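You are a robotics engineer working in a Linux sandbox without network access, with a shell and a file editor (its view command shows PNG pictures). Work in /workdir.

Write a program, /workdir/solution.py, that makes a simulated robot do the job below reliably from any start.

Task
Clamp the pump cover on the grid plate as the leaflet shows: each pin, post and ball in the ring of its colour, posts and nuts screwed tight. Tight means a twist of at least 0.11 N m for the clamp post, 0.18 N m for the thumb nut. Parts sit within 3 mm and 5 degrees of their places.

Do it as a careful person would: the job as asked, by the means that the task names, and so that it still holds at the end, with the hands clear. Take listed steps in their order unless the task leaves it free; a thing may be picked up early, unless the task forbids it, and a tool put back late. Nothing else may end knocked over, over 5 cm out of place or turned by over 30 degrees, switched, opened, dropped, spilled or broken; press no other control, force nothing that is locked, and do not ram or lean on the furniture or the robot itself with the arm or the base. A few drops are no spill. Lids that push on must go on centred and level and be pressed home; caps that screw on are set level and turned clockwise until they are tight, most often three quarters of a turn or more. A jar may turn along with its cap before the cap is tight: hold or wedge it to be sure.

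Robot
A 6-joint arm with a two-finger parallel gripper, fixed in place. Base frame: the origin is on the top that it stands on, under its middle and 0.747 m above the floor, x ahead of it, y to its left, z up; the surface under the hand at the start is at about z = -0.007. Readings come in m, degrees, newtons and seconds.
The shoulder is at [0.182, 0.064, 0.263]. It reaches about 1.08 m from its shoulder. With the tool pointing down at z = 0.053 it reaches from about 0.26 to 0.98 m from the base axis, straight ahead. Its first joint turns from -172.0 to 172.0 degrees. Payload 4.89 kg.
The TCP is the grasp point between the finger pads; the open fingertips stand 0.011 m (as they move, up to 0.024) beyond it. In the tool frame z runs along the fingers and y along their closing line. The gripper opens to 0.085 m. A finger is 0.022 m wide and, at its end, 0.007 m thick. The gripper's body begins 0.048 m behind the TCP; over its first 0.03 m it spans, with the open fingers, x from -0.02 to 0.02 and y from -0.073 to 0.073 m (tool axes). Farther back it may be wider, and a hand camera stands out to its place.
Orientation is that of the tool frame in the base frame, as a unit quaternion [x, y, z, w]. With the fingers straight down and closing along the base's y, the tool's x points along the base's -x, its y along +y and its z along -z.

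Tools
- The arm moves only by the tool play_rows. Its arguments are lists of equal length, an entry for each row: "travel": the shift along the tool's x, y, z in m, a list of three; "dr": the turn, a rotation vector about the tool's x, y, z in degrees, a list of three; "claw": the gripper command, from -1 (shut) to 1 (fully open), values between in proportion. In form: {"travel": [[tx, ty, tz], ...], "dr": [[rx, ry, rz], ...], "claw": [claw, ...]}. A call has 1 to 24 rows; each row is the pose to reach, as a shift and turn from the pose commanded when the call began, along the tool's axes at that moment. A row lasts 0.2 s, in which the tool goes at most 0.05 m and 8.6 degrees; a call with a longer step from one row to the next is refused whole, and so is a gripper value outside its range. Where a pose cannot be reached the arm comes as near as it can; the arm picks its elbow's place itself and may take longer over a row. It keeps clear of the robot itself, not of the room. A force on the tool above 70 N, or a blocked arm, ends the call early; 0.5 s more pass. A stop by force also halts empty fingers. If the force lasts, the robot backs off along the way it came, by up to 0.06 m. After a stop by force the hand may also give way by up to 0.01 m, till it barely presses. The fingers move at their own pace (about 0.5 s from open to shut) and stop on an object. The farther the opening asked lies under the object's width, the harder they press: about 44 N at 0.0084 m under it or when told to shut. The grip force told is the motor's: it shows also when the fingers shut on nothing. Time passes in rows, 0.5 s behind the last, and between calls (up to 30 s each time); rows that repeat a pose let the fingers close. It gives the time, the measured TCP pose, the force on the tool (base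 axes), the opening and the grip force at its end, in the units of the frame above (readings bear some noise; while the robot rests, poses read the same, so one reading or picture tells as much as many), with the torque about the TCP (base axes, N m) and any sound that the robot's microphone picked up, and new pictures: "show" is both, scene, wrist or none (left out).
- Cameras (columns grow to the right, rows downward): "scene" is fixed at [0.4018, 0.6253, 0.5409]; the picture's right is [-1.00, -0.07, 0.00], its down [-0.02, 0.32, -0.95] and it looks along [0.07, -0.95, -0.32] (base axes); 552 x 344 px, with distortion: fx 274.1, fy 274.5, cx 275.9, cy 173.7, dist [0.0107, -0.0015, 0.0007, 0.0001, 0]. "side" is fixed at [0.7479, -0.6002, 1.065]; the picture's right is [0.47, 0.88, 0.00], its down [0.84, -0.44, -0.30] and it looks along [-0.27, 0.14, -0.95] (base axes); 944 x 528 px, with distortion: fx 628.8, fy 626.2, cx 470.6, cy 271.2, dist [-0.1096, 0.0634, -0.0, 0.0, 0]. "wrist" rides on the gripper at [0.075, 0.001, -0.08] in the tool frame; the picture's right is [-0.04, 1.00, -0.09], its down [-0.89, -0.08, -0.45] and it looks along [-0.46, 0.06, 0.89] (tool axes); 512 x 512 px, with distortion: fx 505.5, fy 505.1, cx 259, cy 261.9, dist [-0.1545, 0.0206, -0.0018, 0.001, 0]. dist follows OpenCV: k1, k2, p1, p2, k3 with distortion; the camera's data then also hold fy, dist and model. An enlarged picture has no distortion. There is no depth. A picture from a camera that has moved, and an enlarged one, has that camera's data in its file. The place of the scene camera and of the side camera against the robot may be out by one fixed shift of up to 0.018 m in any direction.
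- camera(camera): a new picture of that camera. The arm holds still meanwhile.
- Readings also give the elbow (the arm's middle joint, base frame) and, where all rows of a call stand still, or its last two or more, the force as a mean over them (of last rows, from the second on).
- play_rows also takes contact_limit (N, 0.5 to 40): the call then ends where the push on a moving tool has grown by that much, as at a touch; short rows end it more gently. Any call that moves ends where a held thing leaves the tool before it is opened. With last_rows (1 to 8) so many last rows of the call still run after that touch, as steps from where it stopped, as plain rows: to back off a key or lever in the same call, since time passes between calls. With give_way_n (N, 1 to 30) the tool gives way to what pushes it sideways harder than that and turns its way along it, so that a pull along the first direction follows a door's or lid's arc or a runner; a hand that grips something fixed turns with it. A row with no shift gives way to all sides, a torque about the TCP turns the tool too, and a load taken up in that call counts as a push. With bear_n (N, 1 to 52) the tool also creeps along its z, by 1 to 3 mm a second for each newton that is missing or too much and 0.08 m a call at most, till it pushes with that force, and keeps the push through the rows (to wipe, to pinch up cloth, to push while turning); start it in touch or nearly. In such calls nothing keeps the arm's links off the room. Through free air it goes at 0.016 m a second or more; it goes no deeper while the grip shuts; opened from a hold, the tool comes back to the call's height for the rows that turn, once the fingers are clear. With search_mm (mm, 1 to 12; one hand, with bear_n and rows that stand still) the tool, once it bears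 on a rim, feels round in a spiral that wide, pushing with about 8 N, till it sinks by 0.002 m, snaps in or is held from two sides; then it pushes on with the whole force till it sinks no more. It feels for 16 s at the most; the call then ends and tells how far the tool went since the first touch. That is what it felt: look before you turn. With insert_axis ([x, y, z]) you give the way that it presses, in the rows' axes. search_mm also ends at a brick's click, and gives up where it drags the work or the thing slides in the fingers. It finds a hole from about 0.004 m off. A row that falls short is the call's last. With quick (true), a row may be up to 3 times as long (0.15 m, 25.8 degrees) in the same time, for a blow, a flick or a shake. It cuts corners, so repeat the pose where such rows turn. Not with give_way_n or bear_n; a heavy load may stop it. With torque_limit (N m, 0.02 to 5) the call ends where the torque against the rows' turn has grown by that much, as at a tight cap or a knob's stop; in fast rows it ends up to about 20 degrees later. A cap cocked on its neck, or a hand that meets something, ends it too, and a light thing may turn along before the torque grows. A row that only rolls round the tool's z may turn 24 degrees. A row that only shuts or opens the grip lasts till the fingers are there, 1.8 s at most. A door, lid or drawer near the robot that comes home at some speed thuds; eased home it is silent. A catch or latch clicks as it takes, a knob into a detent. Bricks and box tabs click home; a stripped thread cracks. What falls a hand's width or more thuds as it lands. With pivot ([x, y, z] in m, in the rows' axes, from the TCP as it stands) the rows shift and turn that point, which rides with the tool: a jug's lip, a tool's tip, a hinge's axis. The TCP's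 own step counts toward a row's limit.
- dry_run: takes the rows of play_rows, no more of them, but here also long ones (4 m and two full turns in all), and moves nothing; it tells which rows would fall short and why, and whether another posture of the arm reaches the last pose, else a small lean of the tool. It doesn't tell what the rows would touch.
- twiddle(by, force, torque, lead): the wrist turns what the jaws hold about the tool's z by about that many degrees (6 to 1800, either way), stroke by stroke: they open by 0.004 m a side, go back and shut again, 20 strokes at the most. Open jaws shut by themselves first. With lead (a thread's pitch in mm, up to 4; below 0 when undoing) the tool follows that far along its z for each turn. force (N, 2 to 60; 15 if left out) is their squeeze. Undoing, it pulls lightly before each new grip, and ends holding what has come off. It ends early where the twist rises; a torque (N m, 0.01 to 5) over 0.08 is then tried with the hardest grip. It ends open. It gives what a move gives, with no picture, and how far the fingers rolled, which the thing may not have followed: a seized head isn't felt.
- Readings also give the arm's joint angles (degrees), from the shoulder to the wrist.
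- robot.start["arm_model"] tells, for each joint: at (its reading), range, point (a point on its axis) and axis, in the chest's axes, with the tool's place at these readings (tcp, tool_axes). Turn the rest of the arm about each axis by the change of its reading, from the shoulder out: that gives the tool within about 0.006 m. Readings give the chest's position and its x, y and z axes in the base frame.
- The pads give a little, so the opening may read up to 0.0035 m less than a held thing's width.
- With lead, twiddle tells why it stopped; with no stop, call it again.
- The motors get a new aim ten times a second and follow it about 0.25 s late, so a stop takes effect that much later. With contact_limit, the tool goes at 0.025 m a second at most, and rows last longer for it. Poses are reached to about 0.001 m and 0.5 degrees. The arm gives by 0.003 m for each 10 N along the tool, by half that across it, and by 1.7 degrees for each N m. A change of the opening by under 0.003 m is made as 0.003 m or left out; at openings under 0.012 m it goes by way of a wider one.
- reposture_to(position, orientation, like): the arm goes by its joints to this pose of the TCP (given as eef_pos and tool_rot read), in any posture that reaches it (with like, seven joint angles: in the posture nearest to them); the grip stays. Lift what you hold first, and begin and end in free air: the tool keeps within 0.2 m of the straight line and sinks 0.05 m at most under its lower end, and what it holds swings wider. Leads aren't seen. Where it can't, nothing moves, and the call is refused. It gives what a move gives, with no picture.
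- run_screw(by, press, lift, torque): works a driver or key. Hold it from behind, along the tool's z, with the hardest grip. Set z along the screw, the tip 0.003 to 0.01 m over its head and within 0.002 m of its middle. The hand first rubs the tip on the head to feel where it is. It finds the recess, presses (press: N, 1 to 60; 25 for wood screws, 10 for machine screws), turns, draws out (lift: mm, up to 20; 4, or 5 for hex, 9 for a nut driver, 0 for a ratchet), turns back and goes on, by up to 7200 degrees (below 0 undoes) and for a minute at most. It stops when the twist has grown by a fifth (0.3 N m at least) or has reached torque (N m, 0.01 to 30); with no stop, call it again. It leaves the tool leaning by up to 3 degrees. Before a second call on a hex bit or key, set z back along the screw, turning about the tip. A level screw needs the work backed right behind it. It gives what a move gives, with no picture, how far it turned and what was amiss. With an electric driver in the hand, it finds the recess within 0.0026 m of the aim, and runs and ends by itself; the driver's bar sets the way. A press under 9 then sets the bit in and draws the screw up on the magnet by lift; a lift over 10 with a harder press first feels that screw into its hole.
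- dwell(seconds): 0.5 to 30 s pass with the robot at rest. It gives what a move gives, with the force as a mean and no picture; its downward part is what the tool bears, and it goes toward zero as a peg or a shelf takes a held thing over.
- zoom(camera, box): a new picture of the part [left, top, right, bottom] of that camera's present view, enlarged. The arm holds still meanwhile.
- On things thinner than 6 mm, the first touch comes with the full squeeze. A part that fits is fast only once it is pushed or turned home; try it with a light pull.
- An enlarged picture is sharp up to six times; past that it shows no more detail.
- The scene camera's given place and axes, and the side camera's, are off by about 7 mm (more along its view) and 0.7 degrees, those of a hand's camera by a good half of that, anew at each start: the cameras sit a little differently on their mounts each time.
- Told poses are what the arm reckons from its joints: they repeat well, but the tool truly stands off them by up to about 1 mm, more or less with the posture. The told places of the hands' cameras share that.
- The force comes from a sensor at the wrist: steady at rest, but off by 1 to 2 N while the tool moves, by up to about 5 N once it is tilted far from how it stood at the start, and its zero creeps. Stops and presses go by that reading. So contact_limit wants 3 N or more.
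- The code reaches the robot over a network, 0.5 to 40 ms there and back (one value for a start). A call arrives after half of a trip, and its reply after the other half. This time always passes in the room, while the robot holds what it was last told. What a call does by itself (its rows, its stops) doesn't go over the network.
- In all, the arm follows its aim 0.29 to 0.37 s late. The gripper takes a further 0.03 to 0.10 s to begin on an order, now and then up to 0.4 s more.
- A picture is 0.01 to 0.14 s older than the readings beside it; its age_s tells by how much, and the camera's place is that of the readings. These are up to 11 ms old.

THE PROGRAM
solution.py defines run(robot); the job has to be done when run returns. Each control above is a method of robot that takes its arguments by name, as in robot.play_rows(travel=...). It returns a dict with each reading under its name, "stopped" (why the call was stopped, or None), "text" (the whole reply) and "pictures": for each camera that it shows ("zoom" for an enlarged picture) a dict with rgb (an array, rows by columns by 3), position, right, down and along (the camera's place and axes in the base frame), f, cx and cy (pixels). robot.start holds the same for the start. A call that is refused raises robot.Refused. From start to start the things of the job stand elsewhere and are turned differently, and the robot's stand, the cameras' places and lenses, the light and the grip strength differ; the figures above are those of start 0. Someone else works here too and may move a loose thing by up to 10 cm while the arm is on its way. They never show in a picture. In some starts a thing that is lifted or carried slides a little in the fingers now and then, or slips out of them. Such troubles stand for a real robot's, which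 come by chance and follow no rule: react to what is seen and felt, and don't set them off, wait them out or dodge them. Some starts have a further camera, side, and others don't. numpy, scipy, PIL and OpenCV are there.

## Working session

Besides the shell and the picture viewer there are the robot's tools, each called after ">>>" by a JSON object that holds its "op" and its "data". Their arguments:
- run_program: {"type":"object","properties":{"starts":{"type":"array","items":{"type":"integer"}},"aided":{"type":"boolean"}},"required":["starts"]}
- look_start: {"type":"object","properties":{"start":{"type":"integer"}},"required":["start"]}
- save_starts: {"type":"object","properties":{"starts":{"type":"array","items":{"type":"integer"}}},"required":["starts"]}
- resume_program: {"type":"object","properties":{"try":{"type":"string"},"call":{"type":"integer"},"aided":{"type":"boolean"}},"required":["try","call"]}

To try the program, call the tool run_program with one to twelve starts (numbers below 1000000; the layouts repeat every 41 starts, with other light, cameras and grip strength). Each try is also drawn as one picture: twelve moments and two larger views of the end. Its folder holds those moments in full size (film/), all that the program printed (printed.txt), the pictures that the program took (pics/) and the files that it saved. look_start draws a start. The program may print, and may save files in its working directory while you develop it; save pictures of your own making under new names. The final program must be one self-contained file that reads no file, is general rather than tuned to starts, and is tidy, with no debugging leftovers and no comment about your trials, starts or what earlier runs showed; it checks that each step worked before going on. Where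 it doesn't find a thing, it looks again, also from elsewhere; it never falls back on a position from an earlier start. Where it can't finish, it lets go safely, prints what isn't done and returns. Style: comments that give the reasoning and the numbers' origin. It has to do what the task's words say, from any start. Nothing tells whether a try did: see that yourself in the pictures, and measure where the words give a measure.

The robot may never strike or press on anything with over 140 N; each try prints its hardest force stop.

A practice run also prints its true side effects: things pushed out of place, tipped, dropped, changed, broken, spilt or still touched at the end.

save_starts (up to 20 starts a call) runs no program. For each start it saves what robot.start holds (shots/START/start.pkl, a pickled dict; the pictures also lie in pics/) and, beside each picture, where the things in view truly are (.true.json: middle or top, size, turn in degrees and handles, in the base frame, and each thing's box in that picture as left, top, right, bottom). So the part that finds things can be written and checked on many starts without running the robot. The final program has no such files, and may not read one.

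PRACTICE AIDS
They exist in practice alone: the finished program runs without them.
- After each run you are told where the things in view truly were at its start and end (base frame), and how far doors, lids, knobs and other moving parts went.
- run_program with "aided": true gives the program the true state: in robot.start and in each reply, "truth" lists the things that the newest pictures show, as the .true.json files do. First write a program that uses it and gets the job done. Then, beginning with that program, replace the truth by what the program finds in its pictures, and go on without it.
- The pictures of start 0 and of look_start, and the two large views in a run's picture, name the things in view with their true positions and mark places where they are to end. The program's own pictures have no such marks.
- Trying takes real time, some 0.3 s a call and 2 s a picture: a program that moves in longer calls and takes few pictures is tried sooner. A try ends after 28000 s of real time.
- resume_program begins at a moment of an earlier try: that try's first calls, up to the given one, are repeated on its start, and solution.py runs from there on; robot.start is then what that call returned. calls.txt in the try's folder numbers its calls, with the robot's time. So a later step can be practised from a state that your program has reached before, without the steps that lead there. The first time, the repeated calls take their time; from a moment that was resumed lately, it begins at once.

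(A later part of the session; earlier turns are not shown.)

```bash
            seen = part.at(moved(part.frame, seen.point() - part.point()))
        self.lower_onto(seen.frame @ inverse(part.frame) @ grip.tool)
        arm.set_gap(SHUT)
        self.bench.loose.remove(part)
        # The jaws centre the part and square it up; along the pads it stays where it lay.
        planned = inverse(grip.tool) @ part.frame
        offset = apply(inverse(arm.tool), seen.middle) - part.at(planned).middle
        self.load, self.width = part.at(moved(planned, offset * (1, 0, 1))), grip.width
        dbg(' gripped', arm.opening, grip.width, arm.reading['grasp_force'])  #DEV
        self.check_hold()
        self.bench.failed_grips.pop()

    def carry(self, target, height):
        goal = raised(target.frame, height) @ inverse(self.load.frame)
        arrived = self.bench.travel(goal, self.load.skeleton[::3])
        self.check_hold()
        if not arrived:
            raise Setback(f"no way for the {target.kind}")
        self.tare = self.arm.force

    def look_at_load(self):
        """See how the part sits in the fingers: between the pads it can slide and swivel."""
        arm, load = self.arm, self.load
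        view = arm.close_up(apply(arm.tool, load.surroundings(10 * MM)))
        part = load.at(view.tool @ load.frame)
        sight, closing = unit(part.middle - view.eye), view.tool[:3, 1]
        axes = np.column_stack([np.cross(closing, sight), closing, sight])
        # One picture tells the distance poorly, so that is left as known unless the part has slid.
        fit = refine(part, [view], 1.5 * MM, (2 * MM, 0.3 * MM, 0.2 * MM, 0.003, 0.02, 0.003), axes)
        if fit.support < LIKELY or length(fit.middle - part.middle) > 1.2 * MM:
            pads = view.tool @ shift(z=finger_reach(self.width) - 8 * MM)
            slid = [part.at(pads @ shift(x * MM, 0, z * MM) @ turn("y", swivel) @ inverse(pads) @ part.frame)
                    for x in range(-6, 7, 2) for z in range(-4, 11, 2) for swivel in range(-24, 25, 6)]
            slid.sort(key=lambda guess: -support(guess, [view], within=1.0 * MM))
            fits = [refine(guess, [view], 2 * MM, (3 * MM, 0.3 * MM, 3 * MM, 0.003, 0.15, 0.003), axes)
                    for guess in [fit] + slid[:5]]
            dbg(' slid?', fit.support, [f.support for f in fits])  #DEV
            fit = max(fits, key=lambda other: other.support)
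        self.load = load.at(inverse(view.tool) @ fit.frame)
        snap('hand', [view], [fit]); dbg(' in hand', (self.load.middle - load.middle) * 1000, rotation_vector(self.load.frame[:3, :3] @ load.frame[:3, :3].T), fit.support)  #DEV
        if fit.support < PRESENT:
            raise Setback(f"the {load.kind} has shifted too far in the fingers")

    def height_over(self, target):
        return (self.arm.tool @ self.load.frame)[2, 3] - target.frame[2, 3]

    def bring_down(self, target, lead_in):
        """Carry the part over the target and lower it until it touches something."""
        arm = self.arm
        self.carry(target, lead_in + 15 * MM)
        self.look_at_load()
        tool = target.frame @ inverse(self.load.frame)
        if self.bench.space().room(tool, self.width, leeway=1) < -MM:
            raise Setback(f"as the {target.kind} now sits in the fingers, they have no room")
        for height in (6 * MM, 2.5 * MM):
            arm.move(raised(tool, lead_in + height), 4 * MM, rest=1)
        dbg(' over', (arm.tool - tool)[:3, 3] * 1000)  #DEV
        arm.move(raised(arm.tool, -self.height_over(target) - 4 * MM), 1 * MM, contact_limit=4)
        dbg(' touched', (arm.tool - tool)[:3, 3] * 1000)  #DEV
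        self.check_hold()

    def ease(self):
        """Take the push off, so that the hand doesn't spring forward when it opens."""
        self.arm.stand()
        along_tool = (self.arm.force - self.tare) @ self.arm.tool[:3, :3]
        if length(along_tool) > 5:
            self.arm.move(self.arm.tool @ pose(0.8 * GIVE * along_tool * (0.5, 0.5, 1)), 2 * MM, rest=2)
        dbg(' eased', along_tool, self.arm.force - self.tare)  #DEV

    def insert(self, target, push):
        """Set the part into its hole or onto its pins; a threaded one is left at its thread's start."""
        arm, lead_in = self.arm, LEAD_IN[target.kind] * MM * target.scale
        self.bring_down(target, lead_in)
        if self.height_over(target) > 2 * MM:
            arm.stand(8, bear_n=8, search_mm=3, insert_axis=(-arm.tool[2, :3]).tolist())
            dbg(' searched', ((arm.tool @ self.load.frame) - target.frame)[:3, 3] * 1000)  #DEV
        if target.kind not in THREADS:
            if self.height_over(target) > lead_in - 2 * MM:
                raise Setback(f"the {target.kind} did not find its seat")
            if target.kind in PUSH_FITS or self.height_over(target) > 2 * MM:
                depth = max(self.height_over(target), 0) + push * GIVE
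                arm.move(raised(arm.tool, -depth), 1 * MM, contact_limit=push)
                dbg(' pressed', ((arm.tool @ self.load.frame) - target.frame)[:3, 3] * 1000)  #DEV
        self.ease()

    def let_go(self):
        self.load = None
        self.arm.set_gap(max(self.gap, self.arm.opening + 4 * MM))
        self.withdraw()

    def withdraw(self):
        self.arm.move(raised(self.arm.tool, 55 * MM), 12 * MM)

    def park(self, target):
        self.bring_down(target, 0.0)
        self.ease()
        self.let_go()
        self.bench.loose.append(target)

    def free(self):
        """After a setback: lay down what is still held, and get clear of the table."""
        if self.load is not None and self.holds():
            self.withdraw()
            places = parking_places(self.bench, self.load.at(self.arm.tool @ self.load.frame))
            space = self.bench.space(2 * MM)
            for target, _ in sorted(places, key=lambda place: place[1]):
                if space.room(raised(target.frame @ inverse(self.load.frame), 2 * MM), self.gap) > 0:
                    with contextlib.suppress(Setback):
                        self.carry(target, 25 * MM)
                        self.arm.move(raised(self.arm.tool, -30 * MM), 1.5 * MM, contact_limit=4)
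                    break
        self.let_go()


class Fitter:
    """Works through the leaflet's steps, checking each before the next."""

    ATTEMPTS = 7

    def __init__(self, robot):
        self.arm = Arm(robot)
        self.bench = Bench(self.arm)
        self.hand = Hand(self.bench)

    def move_aside(self, part, cares=(ROOMY, SNUG, TIGHT)):
        """Lay a part down where it has room, the right way up if that can be; tells if it could."""
        places = parking_places(self.bench, part)
        for care in cares:
            transfer = plan_transfer(self.bench, part, places, care, makeshift=True)
            if transfer:
                dbg('aside', tell(part), '->', tell(transfer.target), care, tilt_of(transfer.grip.tool))  #DEV
                self.hand.pick(part, transfer)
                self.hand.park(transfer.target)
                return True
        return False

    def screwing_grips(self, seat):
        """Grips from straight above, all the way round."""
        return [grip for grip in grips_on(seat) if grip.cost < 0.1]

    def make_room(self, seat, part):
        """Move loose parts off the seat, and out of the circle that the fingers sweep in screwing."""
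        bench = self.bench
        sweep = self.screwing_grips(seat) if seat.kind in THREADS else []
        for other in [thing for thing in bench.loose if thing is not part and thing.kind != "holder"]:
            space = bench.space(5 * MM, [other])
            if (clearance(as_balls(seat.skeleton), np.array(fences_of([other]))) < 3 * MM
                    or any(-np.inf < space.room(grip.tool, grip.width + 12 * MM) < 2 * MM for grip in sweep)):
                if not self.move_aside(bench.measure(other)):
                    raise Setback(f"the {other.kind} is in the way and cannot be gripped")

    def fetch(self, seat):
        """Pick up a part for this seat, if need be by way of a better place; returns its target."""
        bench = self.bench
        spins = range(0, 360, 15) if seat.kind in ROUND else [0]
        targets = [(seat.at(seat.frame @ turn("z", spin)), 0) for spin in spins]
        for _ in range(4):
            parts = [thing for thing in bench.loose if thing.kind == seat.kind]
            if not parts:
                raise Astray(f"no {seat.kind} was found")
            part = min(parts, key=lambda thing: length(thing.middle - seat.middle))
            self.make_room(seat, part)
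            part = bench.measure(part)
            for cares in ((ROOMY, SNUG), (TIGHT,)):
                transfers = (plan_transfer(bench, part, targets, care, makeshift=False) for care in cares)
                transfer = next(filter(None, transfers), None)
                if transfer:
                    dbg('fetch', tell(part), 'gap', transfer.gap - transfer.grip.width, 'tilt', tilt_of(transfer.grip.tool), 'cost', transfer.grip.cost)  #DEV
                    self.hand.pick(part, transfer)
                    return transfer.target
                if self.move_aside(part, cares):
                    break
            else:
                neighbours = [other for other in bench.loose if other is not part and other.kind != "holder"
                              and other.distance(part.skeleton).min() < 0.05]
                if not any(self.move_aside(bench.measure(other)) for other in neighbours):
                    break
        raise Setback(f"the {seat.kind} cannot be gripped where it lies")

    def inspect(self, seat):
        """The part on this seat's axis, at whatever height it has got to."""
        bench = self.bench
        heights = np.linspace(0, LEAD_IN[seat.kind] * MM * seat.scale, 4)
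        views = bench.close_ups(seat.surroundings(14 * MM))
        for height in heights:
            part = refine(seat.at(raised(seat.frame, height)), views, others=bench.others(seat))
            if part.support > SURE:
                break
        snap('seat', views, [part], bench.others(seat)); dbg('inspect', tell(part), (part.point() - seat.point()) * 1000, misfit(part.trued(), seat)[2])  #DEV
        if part.support < LIKELY:
            raise Astray(f"the {seat.kind} is not on its seat")
        return part.trued()

    def screw(self, seat, height):
        """Run a post or nut down from this height above its seat, and tighten it."""
        arm, hand, thread = self.arm, self.hand, THREADS[seat.kind]
        part = seat.at(raised(seat.frame, height))
        grip = min(self.screwing_grips(part), key=lambda grip: abs(arm.kinematics.solve(grip.tool)[0][5]))
        seen = hand.hover_over(part, grip.tool, grip.width + 10 * MM)
        hand.lower_onto(moved(grip.tool, seen.point() - part.point()))
        lead = thread.pitch * seat.scale
        left = 360 * (height / (lead * MM) + 2)  # two turns spare, for the thread to catch
        while left > 30:
            reply = arm.twiddle(min(left, 1080), thread.torque, lead)
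            left -= max(reply.get("fingers rolled", 0), 150)
            if reply["stopped"]:
                break
        hand.let_go()
        return "torque asked" in (reply["stopped"] or "")

    def fit(self, seat, attempt):
        target = self.fetch(seat)
        self.hand.insert(target, push=min(20 + 10 * attempt, 40))
        height = self.hand.height_over(seat)
        self.hand.let_go()
        self.bench.fitted.append(seat)
        try:
            for _ in range(3):
                tight = seat.kind not in THREADS or self.screw(seat, height)
                aside, height, turned = misfit(self.inspect(seat), seat)
                if aside > 1.8 * MM or turned > 2.5:
                    break
                if tight and height < 1.5 * MM:
                    return
                if seat.kind not in THREADS:
                    break
            raise Astray(f"the {seat.kind} does not sit right")
        except Setback:
            self.bench.fitted.remove(seat)
            raise

    def work(self):
        arm, bench = self.arm, self.bench
        arm.move(raised(arm.tool, max(0.0, HIGH - arm.tool[2, 3])))
        bench.set_up()
        bench.take_stock()
        for seat in leaflet_steps(bench.plate):
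            for attempt in range(self.ATTEMPTS):
                dbg(f"=== {seat.kind} attempt {attempt} at {arm.reading['time_s']:.0f}s, real {time.time() - T0:.0f}s")  #DEV
                try:
                    self.fit(seat, attempt)
                    break
                except Setback as trouble:
                    print(f"Setback with the {seat.kind}: {trouble}.")
                    dbg('SETBACK', trouble)  #DEV
                    self.hand.free()
                    if isinstance(trouble, Astray):
                        bench.take_stock()
            else:
                raise Setback(f"the {seat.kind} could not be fitted")


def run(robot):
    fitter = Fitter(robot)
    try:
        fitter.work()
        print("The cover is clamped.")
    except Setback as trouble:
        print(f"Not finished: {trouble}.")
E
python3 - <<'E'
from ed import *
sub('src/a_head.py','import copy\n','import collections\nimport contextlib\nimport copy\n')
sub('src/a_head.py','import cKDTree','import Delaunay, cKDTree')
sub('src/a_head.py','''

# ------------------------------------------------------------------ geometry''','''

class Astray(Setback):
    """A part is not where the map has it, so the table has to be searched again."""


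# ------------------------------------------------------------------ geometry''')
sub('src/b_arm.py','''    def view_from(''','''    def twiddle(self, degrees, torque, lead):
        """Turn what is between the jaws; 20 N of squeeze is plenty until the thread tightens."""
        self.reading = self.robot.twiddle(by=float(degrees), force=20, torque=torque, lead=float(lead))
        trace(self.reading, dict(by=degrees))  #DEV
        return self.reading

    def view_from(''')
sub('src/d_plate.py','def adjust(plate, sightings, free_mount):','def adjust(plate, sightings):')
sub('src/d_plate.py','''    mount_spread = [4 * MM] * 3 + [0.01] * 3 if free_mount else [1e-6] * 6
    spread = np.array(mount_spread + (''','''    spread = np.array([4 * MM] * 3 + [0.01] * 3 + (''')
sub('src/g_room.py','np.array([table_top, SLAB, *fences])','np.array([table_top, *fences])')
sub('src/g_room.py','np.arange(0.04, 0.5, 0.015)','np.arange(0.05, 0.5, 0.015)')
sub('src/h_find.py','def hunt(kind, tilts, views, spot, plate, others=()):','def hunt(kind, tilts, views, spot, plate, others, spread=ANY_WAY):')
sub('src/h_find.py','views, 4 * cell, others=others)','views, 4 * cell, spread, others=others)')
sub('src/i_bench.py','''        self.ground = []  # points known to be on the table
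''','''        self.ground = []  # points known to be on the table
        self.failed_grips = []
''')
between('dev.py','def snap','def from_truth','''T0 = time.time()
def snap(name, views, things, others=()):
    DBG['n'] = DBG.get('n', 0) + 1
    cv2.imwrite(f"o{DBG['n']:03d}_{name.replace(' ', '_')}.jpg", np.hstack([overlay(view, things, others) for view in views]))
    keep(f"o{DBG['n']:03d}", [views, [(t.kind, t.frame, t.scale) for t in things], [(t.kind, t.frame, t.scale) for t in others]])
def tell(t):
    return f"#{DBG.get('n', 0)} {t.kind} o={np.round(t.frame[:3,3]*1000,1)} tilt={angle_between(t.axis,UP):.1f} yaw={bearing(t.frame[:3,0]) if t.axis[2] > 0.95 else bearing(t.axis):.1f} sup={t.support:.2f}"
''')
E
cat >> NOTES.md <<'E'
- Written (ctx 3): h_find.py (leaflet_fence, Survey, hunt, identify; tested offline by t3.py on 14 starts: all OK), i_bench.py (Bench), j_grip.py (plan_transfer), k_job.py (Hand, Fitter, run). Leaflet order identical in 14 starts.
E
python3 build.py && cat > t4.py <<'E'
"""offline grasp planning on truth layouts"""
from ut import *
import sys
class FakeArm: pass
def bench_of(s):
    D=load(FILES[s]); pl=D['plate']; pl.rings=read_rings(D['scan'][-1],pl)
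    a=FakeArm(); a.kinematics=Kinematics(pickle.load(open('shots/0/start.pkl','rb')))
    b=Bench(a); b.plate=pl; b.screens.append(leaflet_fence(D['leaf'],pl,1))
    try: T=pickle.load(open(f'/tmp/T{s}.pkl','rb'))
    except Exception:
        T=[]
        for t,vs in D['close']:
            th=from_truth(t,pl.scale)
            if th.kind=='holder': f=th.at(pose(th.point())@turn('z',t['yaw'])).resting(th.middle,pl.table)
            else: f=identify([k for k in COLOURS if k[-4:]==th.kind[-4:] and (k==th.kind or 'post' in k)],vs,np.append(th.middle[:2],pl.middle[2]),pl,[pl.body]).trued()
            if abs(f.skeleton[:,2].min()-pl.table)<0.003: f=f.resting(f.middle,pl.table)
            T.append((f.kind,f.frame))
        pickle.dump(T,open(f'/tmp/T{s}.pkl','wb'))
    b.loose=[Thing(k,f,pl.scale) for k,f in T]; b.ground=list(pl.body.hulls[0])+[t.middle for t in b.loose]
    b.measure=lambda p:p
    return b
class FakeHand:
    def __init__(s,b): s.b=b; s.log=[]
    def pick(s,part,tr):
        s.b.loose.remove(part); t2=tr.target.frame@inverse(part.frame)@tr.grip.tool
        load=part.at(inverse(tr.grip.tool)@part.frame).skeleton[::3]
        r=s.b.space().route(tr.grip.tool,raised(t2,0.03),tr.grip.width,load)
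        s.log.append(f"{part.kind[:5]}:{tilt_of(tr.grip.tool):.0f}/{tilt_of(t2):.0f} g{(tr.gap-tr.grip.width)*1000:.0f} c{tr.grip.cost:.0f} h{max(p[2,3] for p in r)*1000 if r else -1:.0f}")
    def park(s,t): s.b.loose.append(t); s.log.append('PARK')
def job(s):
    b=bench_of(s); F=object.__new__(Fitter); F.bench=b; F.hand=FakeHand(b); t0=time.time()
    for seat in leaflet_steps(b.plate):
        try: F.fetch(seat)
        except Setback as e: F.hand.log.append('FAIL '+str(e))
        b.fitted.append(seat)
    return f'{s} {time.time()-t0:.0f}s '+' | '.join(l for l in F.hand.log if not re.search(r':0/0 g12 c\d h(\d\d|1[0-2]\d)$',l))
if __name__=='__main__':
    from multiprocessing import Pool
    for l in Pool(2).imap(job,list(map(int,sys.argv[1:])) or list(FILES)): print(l)
E
export OMP_NUM_THREADS=1 OPENBLAS_NUM_THREADS=1; python3 t4.py
```

```text
41 15s green:15/15 g12 c7 h51 | PARK | green:15/15 g12 c7 h51 | PARK | green:15/15 g12 c7 h51 | PARK | green:15/15 g12 c7 h51 | PARK | FAIL the green post cannot be gripped where it lies | PARK | red p:30/60 g12 c22 h65 | locat:15/15 g12 c8 h80 | locat:15/15 g12 c8 h95
43 10s green:15/15 g12 c7 h50 | PARK | green:30/60 g12 c22 h65 | FAIL the red post cannot be gripped where it lies | locat:45/45 g12 c38 h65
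48 6s green:30/60 g12 c38 h71 | red p:30/60 g12 c22 h71 | ball:19/45 g8 c28 h73 | clamp:30/30 g12 c38 h110
13 8s green:31/30 g12 c151 h56 | PARK | green:30/60 g12 c22 h69 | red p:45/45 g12 c33 h72multiprocessing.pool.RemoteTraceback: 
"""
Traceback (most recent call last):
  File "/workdir/t4.py", line 32, in job
    for seat in leaflet_steps(b.plate):
                ~~~~~~~~~~~~~^^^^^^^^^
  File "/workdir/lib.py", line 1577, in leaflet_steps
    (red,), (green,), (white,), (yellow,) = (rings[colour] for colour in ("red", "green", "white", "yellow"))
                      ^^^^^^^^
ValueError: too many values to unpack (expected 1)
"""

The above exception was the direct cause of the following exception:

Traceback (most recent call last):
  File "/workdir/t4.py", line 39, in <module>
    for l in Pool(2).imap(job,list(map(int,sys.argv[1:])) or list(FILES)): print(l)
             ~~~~~~~~~~~~^^^^^^^^^^^^^^^^^^^^^^^^^^^^^^^^^^^^^^^^^^^^^^^^
ValueError: too many values to unpack (expected 1)
```

```bash
cd /workdir && ls && wc -l src/*.py && cat build.py ed.py ut.py dev.py
```

```text
build.py
dev.py
ed.py
exp5.py
exp6.py
lib.py
mont.py
old
pics
runs
shots
solution.py
src
start0
t1.py
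t2.py
t3.py
t4.py
truth.py
ut.py
view
  123 src/a_head.py
  160 src/b_arm.py
  101 src/c_view.py
  151 src/d_plate.py
  196 src/e_shapes.py
  101 src/f_fit.py
  114 src/g_room.py
  227 src/h_find.py
  203 src/i_bench.py
  115 src/j_grip.py
  342 src/k_job.py
 1833 total
"""build.py [exp.py] : concatenates src/*.py (+ an experiment file). --final drops #DEV lines."""
import sys,glob
final='--final' in sys.argv
extra=[a for a in sys.argv[1:] if not a.startswith('--')]
parts=[open(f).read().rstrip('\n') for f in sorted(glob.glob('src/*.py'))]
if final:
    text='\n\n\n'.join(parts)
    text='\n'.join(l for l in text.split('\n') if '#DEV' not in l)+'\n'
else:
    parts.insert(1,open('dev.py').read())
    open('lib.py','w').write('\n\n\n'.join(parts)+'\n')
    text='\n\n\n'.join(parts+[open(e).read() for e in extra])+'''
_run = run
def run(robot):
    try: _run(robot)
    except Exception: dbg(traceback.format_exc()); print('CRASH', traceback.format_exc()[-300:])
'''
if '--lib' not in sys.argv: open('solution.py','w').write(text)
compile(text,'solution.py','exec')
def sub(f,a,b):
    s=open(f).read(); assert s.count(a)==1,(f,a[:60],s.count(a)); open(f,'w').write(s.replace(a,b))
def between(f,a,b,new):
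    """replace from the start of a up to (not including) b; b=None: to the end"""
    s=open(f).read(); assert s.count(a)==1,(f,a[:60],s.count(a)); i=s.index(a); j=len(s) if b is None else s.index(b,i+1); open(f,'w').write(s[:i]+new+s[j:])
from lib import *
DBG['echo']=1
def sheet(ims,cols,size,out='view/a.png',labels=None):
    rows=(len(ims)+cols-1)//cols; S=np.zeros((rows*size,cols*size,3),np.uint8)
    for i,im in enumerate(ims):
        k=size/max(im.shape[:2]); im=cv2.resize(im,None,fx=k,fy=k,interpolation=cv2.INTER_AREA)[:size,:size]
        if im.ndim==2: im=np.dstack([im]*3)
        im=np.ascontiguousarray(im)
        if labels:
            cv2.putText(im,str(labels[i]),(2,12),0,0.42,(0,0,0),3); cv2.putText(im,str(labels[i]),(2,12),0,0.42,(0,255,255),1)
        S[i//cols*size:i//cols*size+im.shape[0],i%cols*size:i%cols*size+im.shape[1]]=im
    cv2.imwrite(out,S)
bgr=lambda v: np.ascontiguousarray(v.rgb[...,::-1]).copy()
import glob,re
FILES={int(re.search(r'start(\d+)',f).group(1)):f for f in sorted(glob.glob('runs/*/data.pkl')) if '016_start51' not in f}
import pickle, time, traceback
DBG = {}
np.set_printoptions(suppress=True, precision=4, linewidth=200)
def dbg(*a):
    if DBG.get('echo'): print(*a)
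    else:
        with open('log.txt', 'a') as f: print(*a, file=f)
def keep(name, thing):
    if not DBG.get('echo'): pickle.dump(plain(thing), open(name + '.pkl', 'wb'))
def plain(t):
    if isinstance(t, (list, tuple)): return [plain(x) for x in t]
    if isinstance(t, dict): return {k: plain(v) for k, v in t.items()}
    if type(t).__name__ in ('View', 'Plate'): return {'__cls': type(t).__name__, **{k: v for k, v in t.__dict__.items() if not k.startswith('_') and k != 'cache'}}
    return t
def revive(t):
    if isinstance(t, list): return [revive(x) for x in t]
    if isinstance(t, dict):
        if '__cls' in t:
            o = object.__new__(globals()[t['__cls']]); o.__dict__.update(t); o.cache = {}; return o
        return {k: revive(v) for k, v in t.items()}
    return t
def load(f): return revive(pickle.load(open(f, 'rb')))
def overlay(view, things, others=()):
    im = np.ascontiguousarray(view.rgb[..., ::-1]).copy()
    for t in things:
        for u in outline(t, view, others)[1]:
            cv2.circle(im, (int(u[0] * 16), int(u[1] * 16)), 20, (255, 0, 255), -1, cv2.LINE_AA, 4)
    return im
T0 = time.time()
def snap(name, views, things, others=()):
    DBG['n'] = DBG.get('n', 0) + 1
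    cv2.imwrite(f"o{DBG['n']:03d}_{name.replace(' ', '_')}.jpg", np.hstack([overlay(view, things, others) for view in views]))
    keep(f"o{DBG['n']:03d}", [views, [(t.kind, t.frame, t.scale) for t in things], [(t.kind, t.frame, t.scale) for t in others]])
def tell(t):
    return f"#{DBG.get('n', 0)} {t.kind} o={np.round(t.frame[:3,3]*1000,1)} tilt={angle_between(t.axis,UP):.1f} yaw={bearing(t.frame[:3,0]) if t.axis[2] > 0.95 else bearing(t.axis):.1f} sup={t.support:.2f}"
def from_truth(t, scale):
    kind = {'clamp post': 'red post', 'tooling ball': 'ball', 'thumb nut': 'nut', 'pump cover': 'cover', 'pin holder': 'holder'}.get(t['name'], t['name'])
    th = Thing(kind, turn('z', t['yaw']) @ turn('y', t['tilt']), scale)
    return th.at(moved(th.frame, np.array(t['centre']) - th.middle))
def trace(r, options={}):
    odd = [l for l in r['text'].split('\n') if not l.startswith(('chest', 'elbow', 'joint', 'tool_rot', 'time', 'eef', 'ft_', 'grasp', 'opening', 'mean force'))]
    odd = ' | '.join(odd).replace("the force on the tool changed by as much as was asked; the commanded pose now lies on the row's line, as far along as the tool got", 'CONTACT').replace('; the commanded pose is now the measured one', '')
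    if odd or options: dbg(f"    [{r['time_s']:.0f}s]", {k: v for k, v in options.items() if k != 'insert_axis'}, np.round(np.array(r['eef_pos']) * 1000, 1), 'F', r.get('mean force', r['ft_force']), 'op', r['opening'], odd)
```

```bash
cd /workdir && cat src/a_head.py src/b_arm.py src/c_view.py
```

```text
"""Clamp the pump cover on the grid plate, in the order of the leaflet.

The hand camera does all the seeing.  It first finds the plate, whose hole grid
also calibrates the camera's mount and gives the size of the kit.  A survey then
maps the loose parts and whatever stands tall enough to be in the arm's way.
Each part is measured on the table, again in the fingers and once more in its
seat, by fitting its outline to enlarged pictures.

Lengths are in metres and angles in degrees; poses are 4 x 4 matrices in the
base frame unless their name says otherwise.
"""
import collections
import contextlib
import copy
import functools
import itertools

import cv2
import numpy as np
from scipy import ndimage
from scipy.optimize import least_squares
from scipy.spatial import Delaunay, cKDTree
from scipy.spatial.distance import cdist
from scipy.spatial.transform import Rotation

MM = 0.001
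UP = np.array([0.0, 0.0, 1.0])


class Setback(Exception):
    """A step did not work out; it may be tried again from a fresh look."""


class Astray(Setback):
    """A part is not where the map has it, so the table has to be searched again."""


# ------------------------------------------------------------------ geometry

def unit(v):
    v = np.asarray(v, float)
    return v / np.maximum(np.linalg.norm(v, axis=-1, keepdims=True), 1e-12)


def length(v):
    return float(np.linalg.norm(v))


def pose(position=(0, 0, 0), axes=np.eye(3)):
    result = np.eye(4)
    result[:3, :3], result[:3, 3] = axes, position
    return result


def shift(x=0.0, y=0.0, z=0.0):
    return pose((x, y, z))


def turn(axis, degrees):
    """The pose that turns about one of the axes 'x', 'y' and 'z'."""
    i, j = {"x": (1, 2), "y": (2, 0), "z": (0, 1)}[axis]
    c, s = np.cos(np.radians(degrees)), np.sin(np.radians(degrees))
    result = np.eye(4)
    result[i, i], result[i, j], result[j, i], result[j, j] = c, -s, s, c
    return result


def inverse(frame):
    return pose(-frame[:3, :3].T @ frame[:3, 3], frame[:3, :3].T)


def apply(frame, points):
    return np.asarray(points, float) @ frame[:3, :3].T + frame[:3, 3]


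def moved(frame, offset):
    """The same pose, shifted in the base frame."""
    return pose(frame[:3, 3] + offset, frame[:3, :3])


def rotation_matrix(radians):
    return cv2.Rodrigues(np.asarray(radians, float))[0]


def rotation_vector(axes):
    return Rotation.from_matrix(axes).as_rotvec(degrees=True)


def angle_between(a, b):
    return float(np.degrees(np.arccos(np.clip(unit(a) @ unit(b), -1, 1))))


def bearing(v):
    return float(np.degrees(np.arctan2(v[1], v[0])))


def heading(degrees):
    return turn("z", degrees)[:3, 0]


def wrapped(degrees):
    return (degrees + 180.0) % 360.0 - 180.0


def frame_along(origin, z_axis):
    """A frame with this z axis and a level y axis."""
    z_axis = unit(z_axis)
    y_axis = np.cross(UP, z_axis)
    y_axis = unit(y_axis) if length(y_axis) > 1e-6 else np.array([0.0, 1.0, 0.0])
    return pose(origin, np.column_stack([np.cross(y_axis, z_axis), y_axis, z_axis]))


def raised(frame, height):
    return moved(frame, height * UP)


def line_of_poses(start, end, step=40 * MM, swing=7.5):
    """Poses from start (left out) to end, spaced within what one row may do."""
    offset = end[:3, 3] - start[:3, 3]
    spin = rotation_vector(start[:3, :3].T @ end[:3, :3])
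    count = max(1, int(np.ceil(max(length(offset) / step, length(spin) / swing))))
    return [pose(start[:3, 3] + k * offset, start[:3, :3] @ rotation_matrix(np.radians(k * spin)))
            for k in np.arange(1, count + 1) / count]
# ----------------------------------------------------------------------- arm

class Kinematics:
    """Closed-form kinematics of the arm, elbow up, measured from its arm_model."""

    def __init__(self, start):
        model = start["arm_model"]
        joints = [0, 1, 3, 4, 5, 6]  # the model's third joint is a dummy
        points = np.array(model["point"])[joints]
        axes = unit(np.array(model["axis"])[joints])
        self.limits = np.array(model["range"])[joints]
        self.shoulder = np.array(start["chest position"]) + points[0]
        self.upper_arm = length(np.cross(points[2] - points[1], axes[1]))
        self.forearm = length(np.cross(points[3] - points[2], axes[1]))
        self.side_step = (points[4] - points[0]) @ axes[1]
        self.wrist_step = abs((points[5] - points[4]) @ axes[4])
        self.hand = (np.array(model["tcp"]) - points[4]) @ axes[5]

    def solve(self, tool):
        """Joint angles and the arm's centre line (shoulder to wrist), or None if out of reach."""
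        x_axis, z_axis = tool[:3, 0], tool[:3, 2]
        wrist = tool[:3, 3] - self.hand * z_axis - self.shoulder
        radius = np.hypot(wrist[0], wrist[1])
        if radius < 1.05 * self.side_step:
            return None
        pan = np.arctan2(wrist[1], wrist[0]) - np.arcsin(self.side_step / radius)
        out = np.array([np.cos(pan), np.sin(pan), 0.0])
        side = np.array([-out[1], out[0], 0.0])
        pitch = np.arctan2(-z_axis @ out, -z_axis[2])
        link = np.cos(pitch) * out - np.sin(pitch) * UP
        fore_end = wrist - self.wrist_step * link - self.side_step * side
        a, b = self.upper_arm, self.forearm
        cosine = (fore_end @ fore_end - a * a - b * b) / (2 * a * b)
        if abs(cosine) > 1:
            return None
        elbow = np.arccos(cosine)
        lift = np.arctan2(fore_end @ out, fore_end[2]) - np.arctan2(b * np.sin(elbow), a + b * cosine)
        angles = np.degrees([pan, lift, elbow, lift + elbow - pitch, np.arccos(-z_axis @ side),
                             np.arctan2(link @ tool[:3, 1], -link @ x_axis)])
        elbow_point, step = a * (np.sin(lift) * out + np.cos(lift) * UP), self.side_step * side
        line = [step, elbow_point + step, elbow_point, fore_end, fore_end + step, wrist]
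        return angles, self.shoulder + np.array(line)

    def slack(self, angles):
        """Degrees left before a joint's end, the stretched elbow or the wrist's singularity."""
        ends = min((angles - self.limits[:, 0]).min(), (self.limits[:, 1] - angles).min())
        return min(ends - 5.0, angles[2] - 14.0, 72.0 - abs(angles[4] - 90.0))

    @staticmethod
    def tool_axes(angles):
        pan, lift, elbow, bend, sway, roll = angles
        return (turn("z", pan) @ turn("y", lift + elbow - bend) @ turn("x", sway - 90)
                @ turn("y", 180) @ turn("z", roll))[:3, :3]


FULL_OPENING = 85 * MM
SHUT = 0.0


def finger_reach(opening):
    """How far the fingertips stand beyond the TCP; they swing on an arc as they shut."""
    return float(np.interp(opening / MM, [22, 43, 64, 85], [24.0, 22.4, 18.2, 11.1])) * MM


class Arm:
    """Moves the tool to poses in the base frame and takes the hand camera's pictures."""

    ROWS = 24  # the most that one call takes

    def __init__(self, robot):
        self.robot = robot
        self.kinematics = Kinematics(robot.start)
        self.reading = robot.start
        self.gap = FULL_OPENING  # the opening asked
        self.lens = robot.start["pictures"]["wrist"]
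        self.told_mount = inverse(self.tool) @ camera_frame(self.lens)
        self.mount_error = np.eye(4)

    @property
    def tool(self):
        return pose(self.reading["eef_pos"], Rotation.from_quat(self.reading["tool_rot"]).as_matrix())

    @property
    def opening(self):
        return self.reading["opening"]

    @property
    def force(self):
        return np.array(self.reading.get("mean force", self.reading["ft_force"]))

    @property
    def mount(self):
        return self.told_mount @ self.mount_error

    def _rows(self, origin, poses):
        steps = [inverse(origin) @ p for p in poses]
        claw = float(np.clip(2 * self.gap / FULL_OPENING - 1, -1, 1))
        return dict(travel=[s[:3, 3].tolist() for s in steps],
                    dr=[rotation_vector(s[:3, :3]).tolist() for s in steps],
                    claw=[claw] * len(steps))

    def follow(self, poses, **options):
        """Play one row for each pose; tells whether all of them ran.

        The rows count from the measured pose, so each move makes up for what the last one missed.
        """
        origin = self.tool
        for first in range(0, len(poses), self.ROWS):
            batch = poses[first:first + self.ROWS]
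            rows = self._rows(origin, batch)
            # Near its own base the arm may have to swerve; ask first, as it would swerve blindly.
            cramped = min(length(p[:2, 3]) for p in batch) < 0.4
            if cramped and "fall short" in self.robot.dry_run(**rows)["text"]:
                dbg('dry', self.robot.dry_run(**rows)["text"][:200])  #DEV
                return False
            self.reading = self.robot.play_rows(**rows, **options)
            trace(self.reading, options)  #DEV
            if self.reading["stopped"] or "out of reach" in self.reading["text"]:
                return False
            origin = batch[-1]
        return True

    def move(self, goal, step=40 * MM, rest=0, **options):
        """Go in a straight line, then stand for `rest` rows."""
        return self.follow(line_of_poses(self.tool, goal, step) + [goal] * rest, **options)

    def stand(self, rows=2, **options):
        return self.follow([self.tool] * rows, **options)

    def set_gap(self, gap):
        self.gap = gap
        self.stand()

    def twiddle(self, degrees, torque, lead):
        """Turn what is between the jaws; 20 N of squeeze is plenty until the thread tightens."""
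        self.reading = self.robot.twiddle(by=float(degrees), force=20, torque=torque, lead=float(lead))
        trace(self.reading, dict(by=degrees))  #DEV
        return self.reading

    def view_from(self, tool):
        """The camera as it would stand at this tool pose, to project with."""
        return View(self.lens, tool @ self.mount)

    def _view(self, picture):
        view = View(picture, camera_frame(picture) @ self.mount_error)
        view.tool, view.opening = view.frame @ inverse(self.mount), self.opening
        return view

    def picture(self):
        return self._view(self.robot.camera(camera="wrist")["pictures"]["wrist"])

    def close_up(self, points):
        """An enlarged picture that holds these points; six times is as sharp as it gets."""
        pixels = self.view_from(self.tool).project(points)
        size = np.array(self.lens["rgb"].shape[1::-1])
        side = int(np.clip(np.ptp(pixels, axis=0).max(), size.min() / 6, size.min()))
        middle = (pixels.min(0) + pixels.max(0)) / 2
        left, top = np.clip(middle - side / 2, 0, size - side).astype(int).tolist()
        reply = self.robot.zoom(camera="wrist", box=[left, top, left + side, top + side])
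        return self._view(reply["pictures"]["zoom"])
# ------------------------------------------------------------------ pictures

def camera_frame(picture):
    axes = np.column_stack([picture["right"], picture["down"], picture["along"]])
    return pose(picture["position"], Rotation.from_matrix(axes).as_matrix())


class View:
    """A picture and the camera that took it."""

    def __init__(self, picture, frame):
        self.rgb = picture["rgb"]
        self.frame = frame
        self.focal = np.array([picture["f"], picture.get("fy", picture["f"])])
        self.centre = np.array([picture["cx"], picture["cy"]])
        self.distortion = np.array(picture.get("dist", np.zeros(5)), float)
        self.tool = self.opening = None  # the hand at that moment, set by Arm
        self.cache = {}  # images worked out from this one

    def slid(self, pixels):
        other = copy.copy(self)
        other.centre = self.centre + pixels
        return other

    @property
    def eye(self):
        return self.frame[:3, 3]

    def _distort(self, flat):
        k1, k2, p1, p2, k3 = self.distortion
        x, y = flat[..., 0], flat[..., 1]
        # Capped beyond the picture's corners, where the polynomial would fold back.
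        r2 = np.minimum(x * x + y * y, 1.3)
        gain = 1 + r2 * (k1 + r2 * (k2 + r2 * k3))
        return np.stack([x * gain + 2 * p1 * x * y + p2 * (r2 + 2 * x * x),
                         y * gain + 2 * p2 * x * y + p1 * (r2 + 2 * y * y)], -1)

    def project(self, points):
        local = apply(inverse(self.frame), points)
        flat = np.clip(local[..., :2] / np.maximum(local[..., 2:], 1e-4), -5, 5)
        return self._distort(flat) * self.focal + self.centre

    def rays(self, pixels):
        seen = (np.asarray(pixels, float) - self.centre) / self.focal
        flat = seen
        for _ in range(12):
            flat = flat + seen - self._distort(flat)
        return unit(np.concatenate([flat, np.ones_like(flat[..., :1])], -1)) @ self.frame[:3, :3].T

    def on_level(self, pixels, z):
        """Where these pixels' rays meet the level plane at height z."""
        rays = self.rays(pixels)
        return self.eye + rays * (z - self.eye[2]) / np.minimum(rays[..., 2:], -1e-3)

    def holds(self, pixels, border=2):
        size = np.array(self.rgb.shape[1::-1])
        return np.all((pixels >= border) & (pixels <= size - 1 - border), -1)

    def pixel_size(self, point):
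        return (point - self.eye) @ self.frame[:3, 2] / self.focal[0]


def sample(image, pixels):
    """The image's values at these (fractional) pixels, in the pixels' shape."""
    grid = np.asarray(pixels, np.float32)
    table = grid.reshape(len(grid), -1, 2)
    values = cv2.remap(image, table, None, cv2.INTER_LINEAR, borderMode=cv2.BORDER_REPLICATE)
    return values.reshape(grid.shape[:-1] + image.shape[2:])


def circle(count):
    angles = np.linspace(0, 2 * np.pi, count, endpoint=False)
    return np.column_stack([np.cos(angles), np.sin(angles), np.zeros(count)])


def log_image(rgb, blur):
    """Logarithmic values make contrast independent of the light; the offset damps dark grain."""
    return np.log(cv2.GaussianBlur(rgb.astype(np.float32), (0, 0), blur) + 12.0)


def meeting_point(eyes, rays):
    """The point nearest to these lines of sight (the last axis but one counts the lines)."""
    across = np.eye(3) - rays[..., :, None] * rays[..., None, :]
    return np.linalg.solve(across.sum(-3) + 1e-9 * np.eye(3), (across @ eyes[..., None]).sum(-3))[..., 0]


def tints(view):
    """Each pixel's colour as a complex number: its angle is the hue, its size the strength.

    The white balance changes from picture to picture, so the grey of table and plate is taken as zero.
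    """
    if "tints" not in view.cache:
        tint = log_image(view.rgb, 0.8) @ np.exp(2j * np.pi * np.arange(3) / 3)
        palest = tint[abs(tint) <= max(0.35, np.percentile(abs(tint), 20))]
        tint -= np.median(palest.real) + 1j * np.median(palest.imag)
        view.cache["tints"] = np.dstack([tint.real, tint.imag]).astype(np.float32)
    return view.cache["tints"]


def tint_at(view, points):
    return sample(tints(view), view.project(points)) @ np.array([1, 1j])
```

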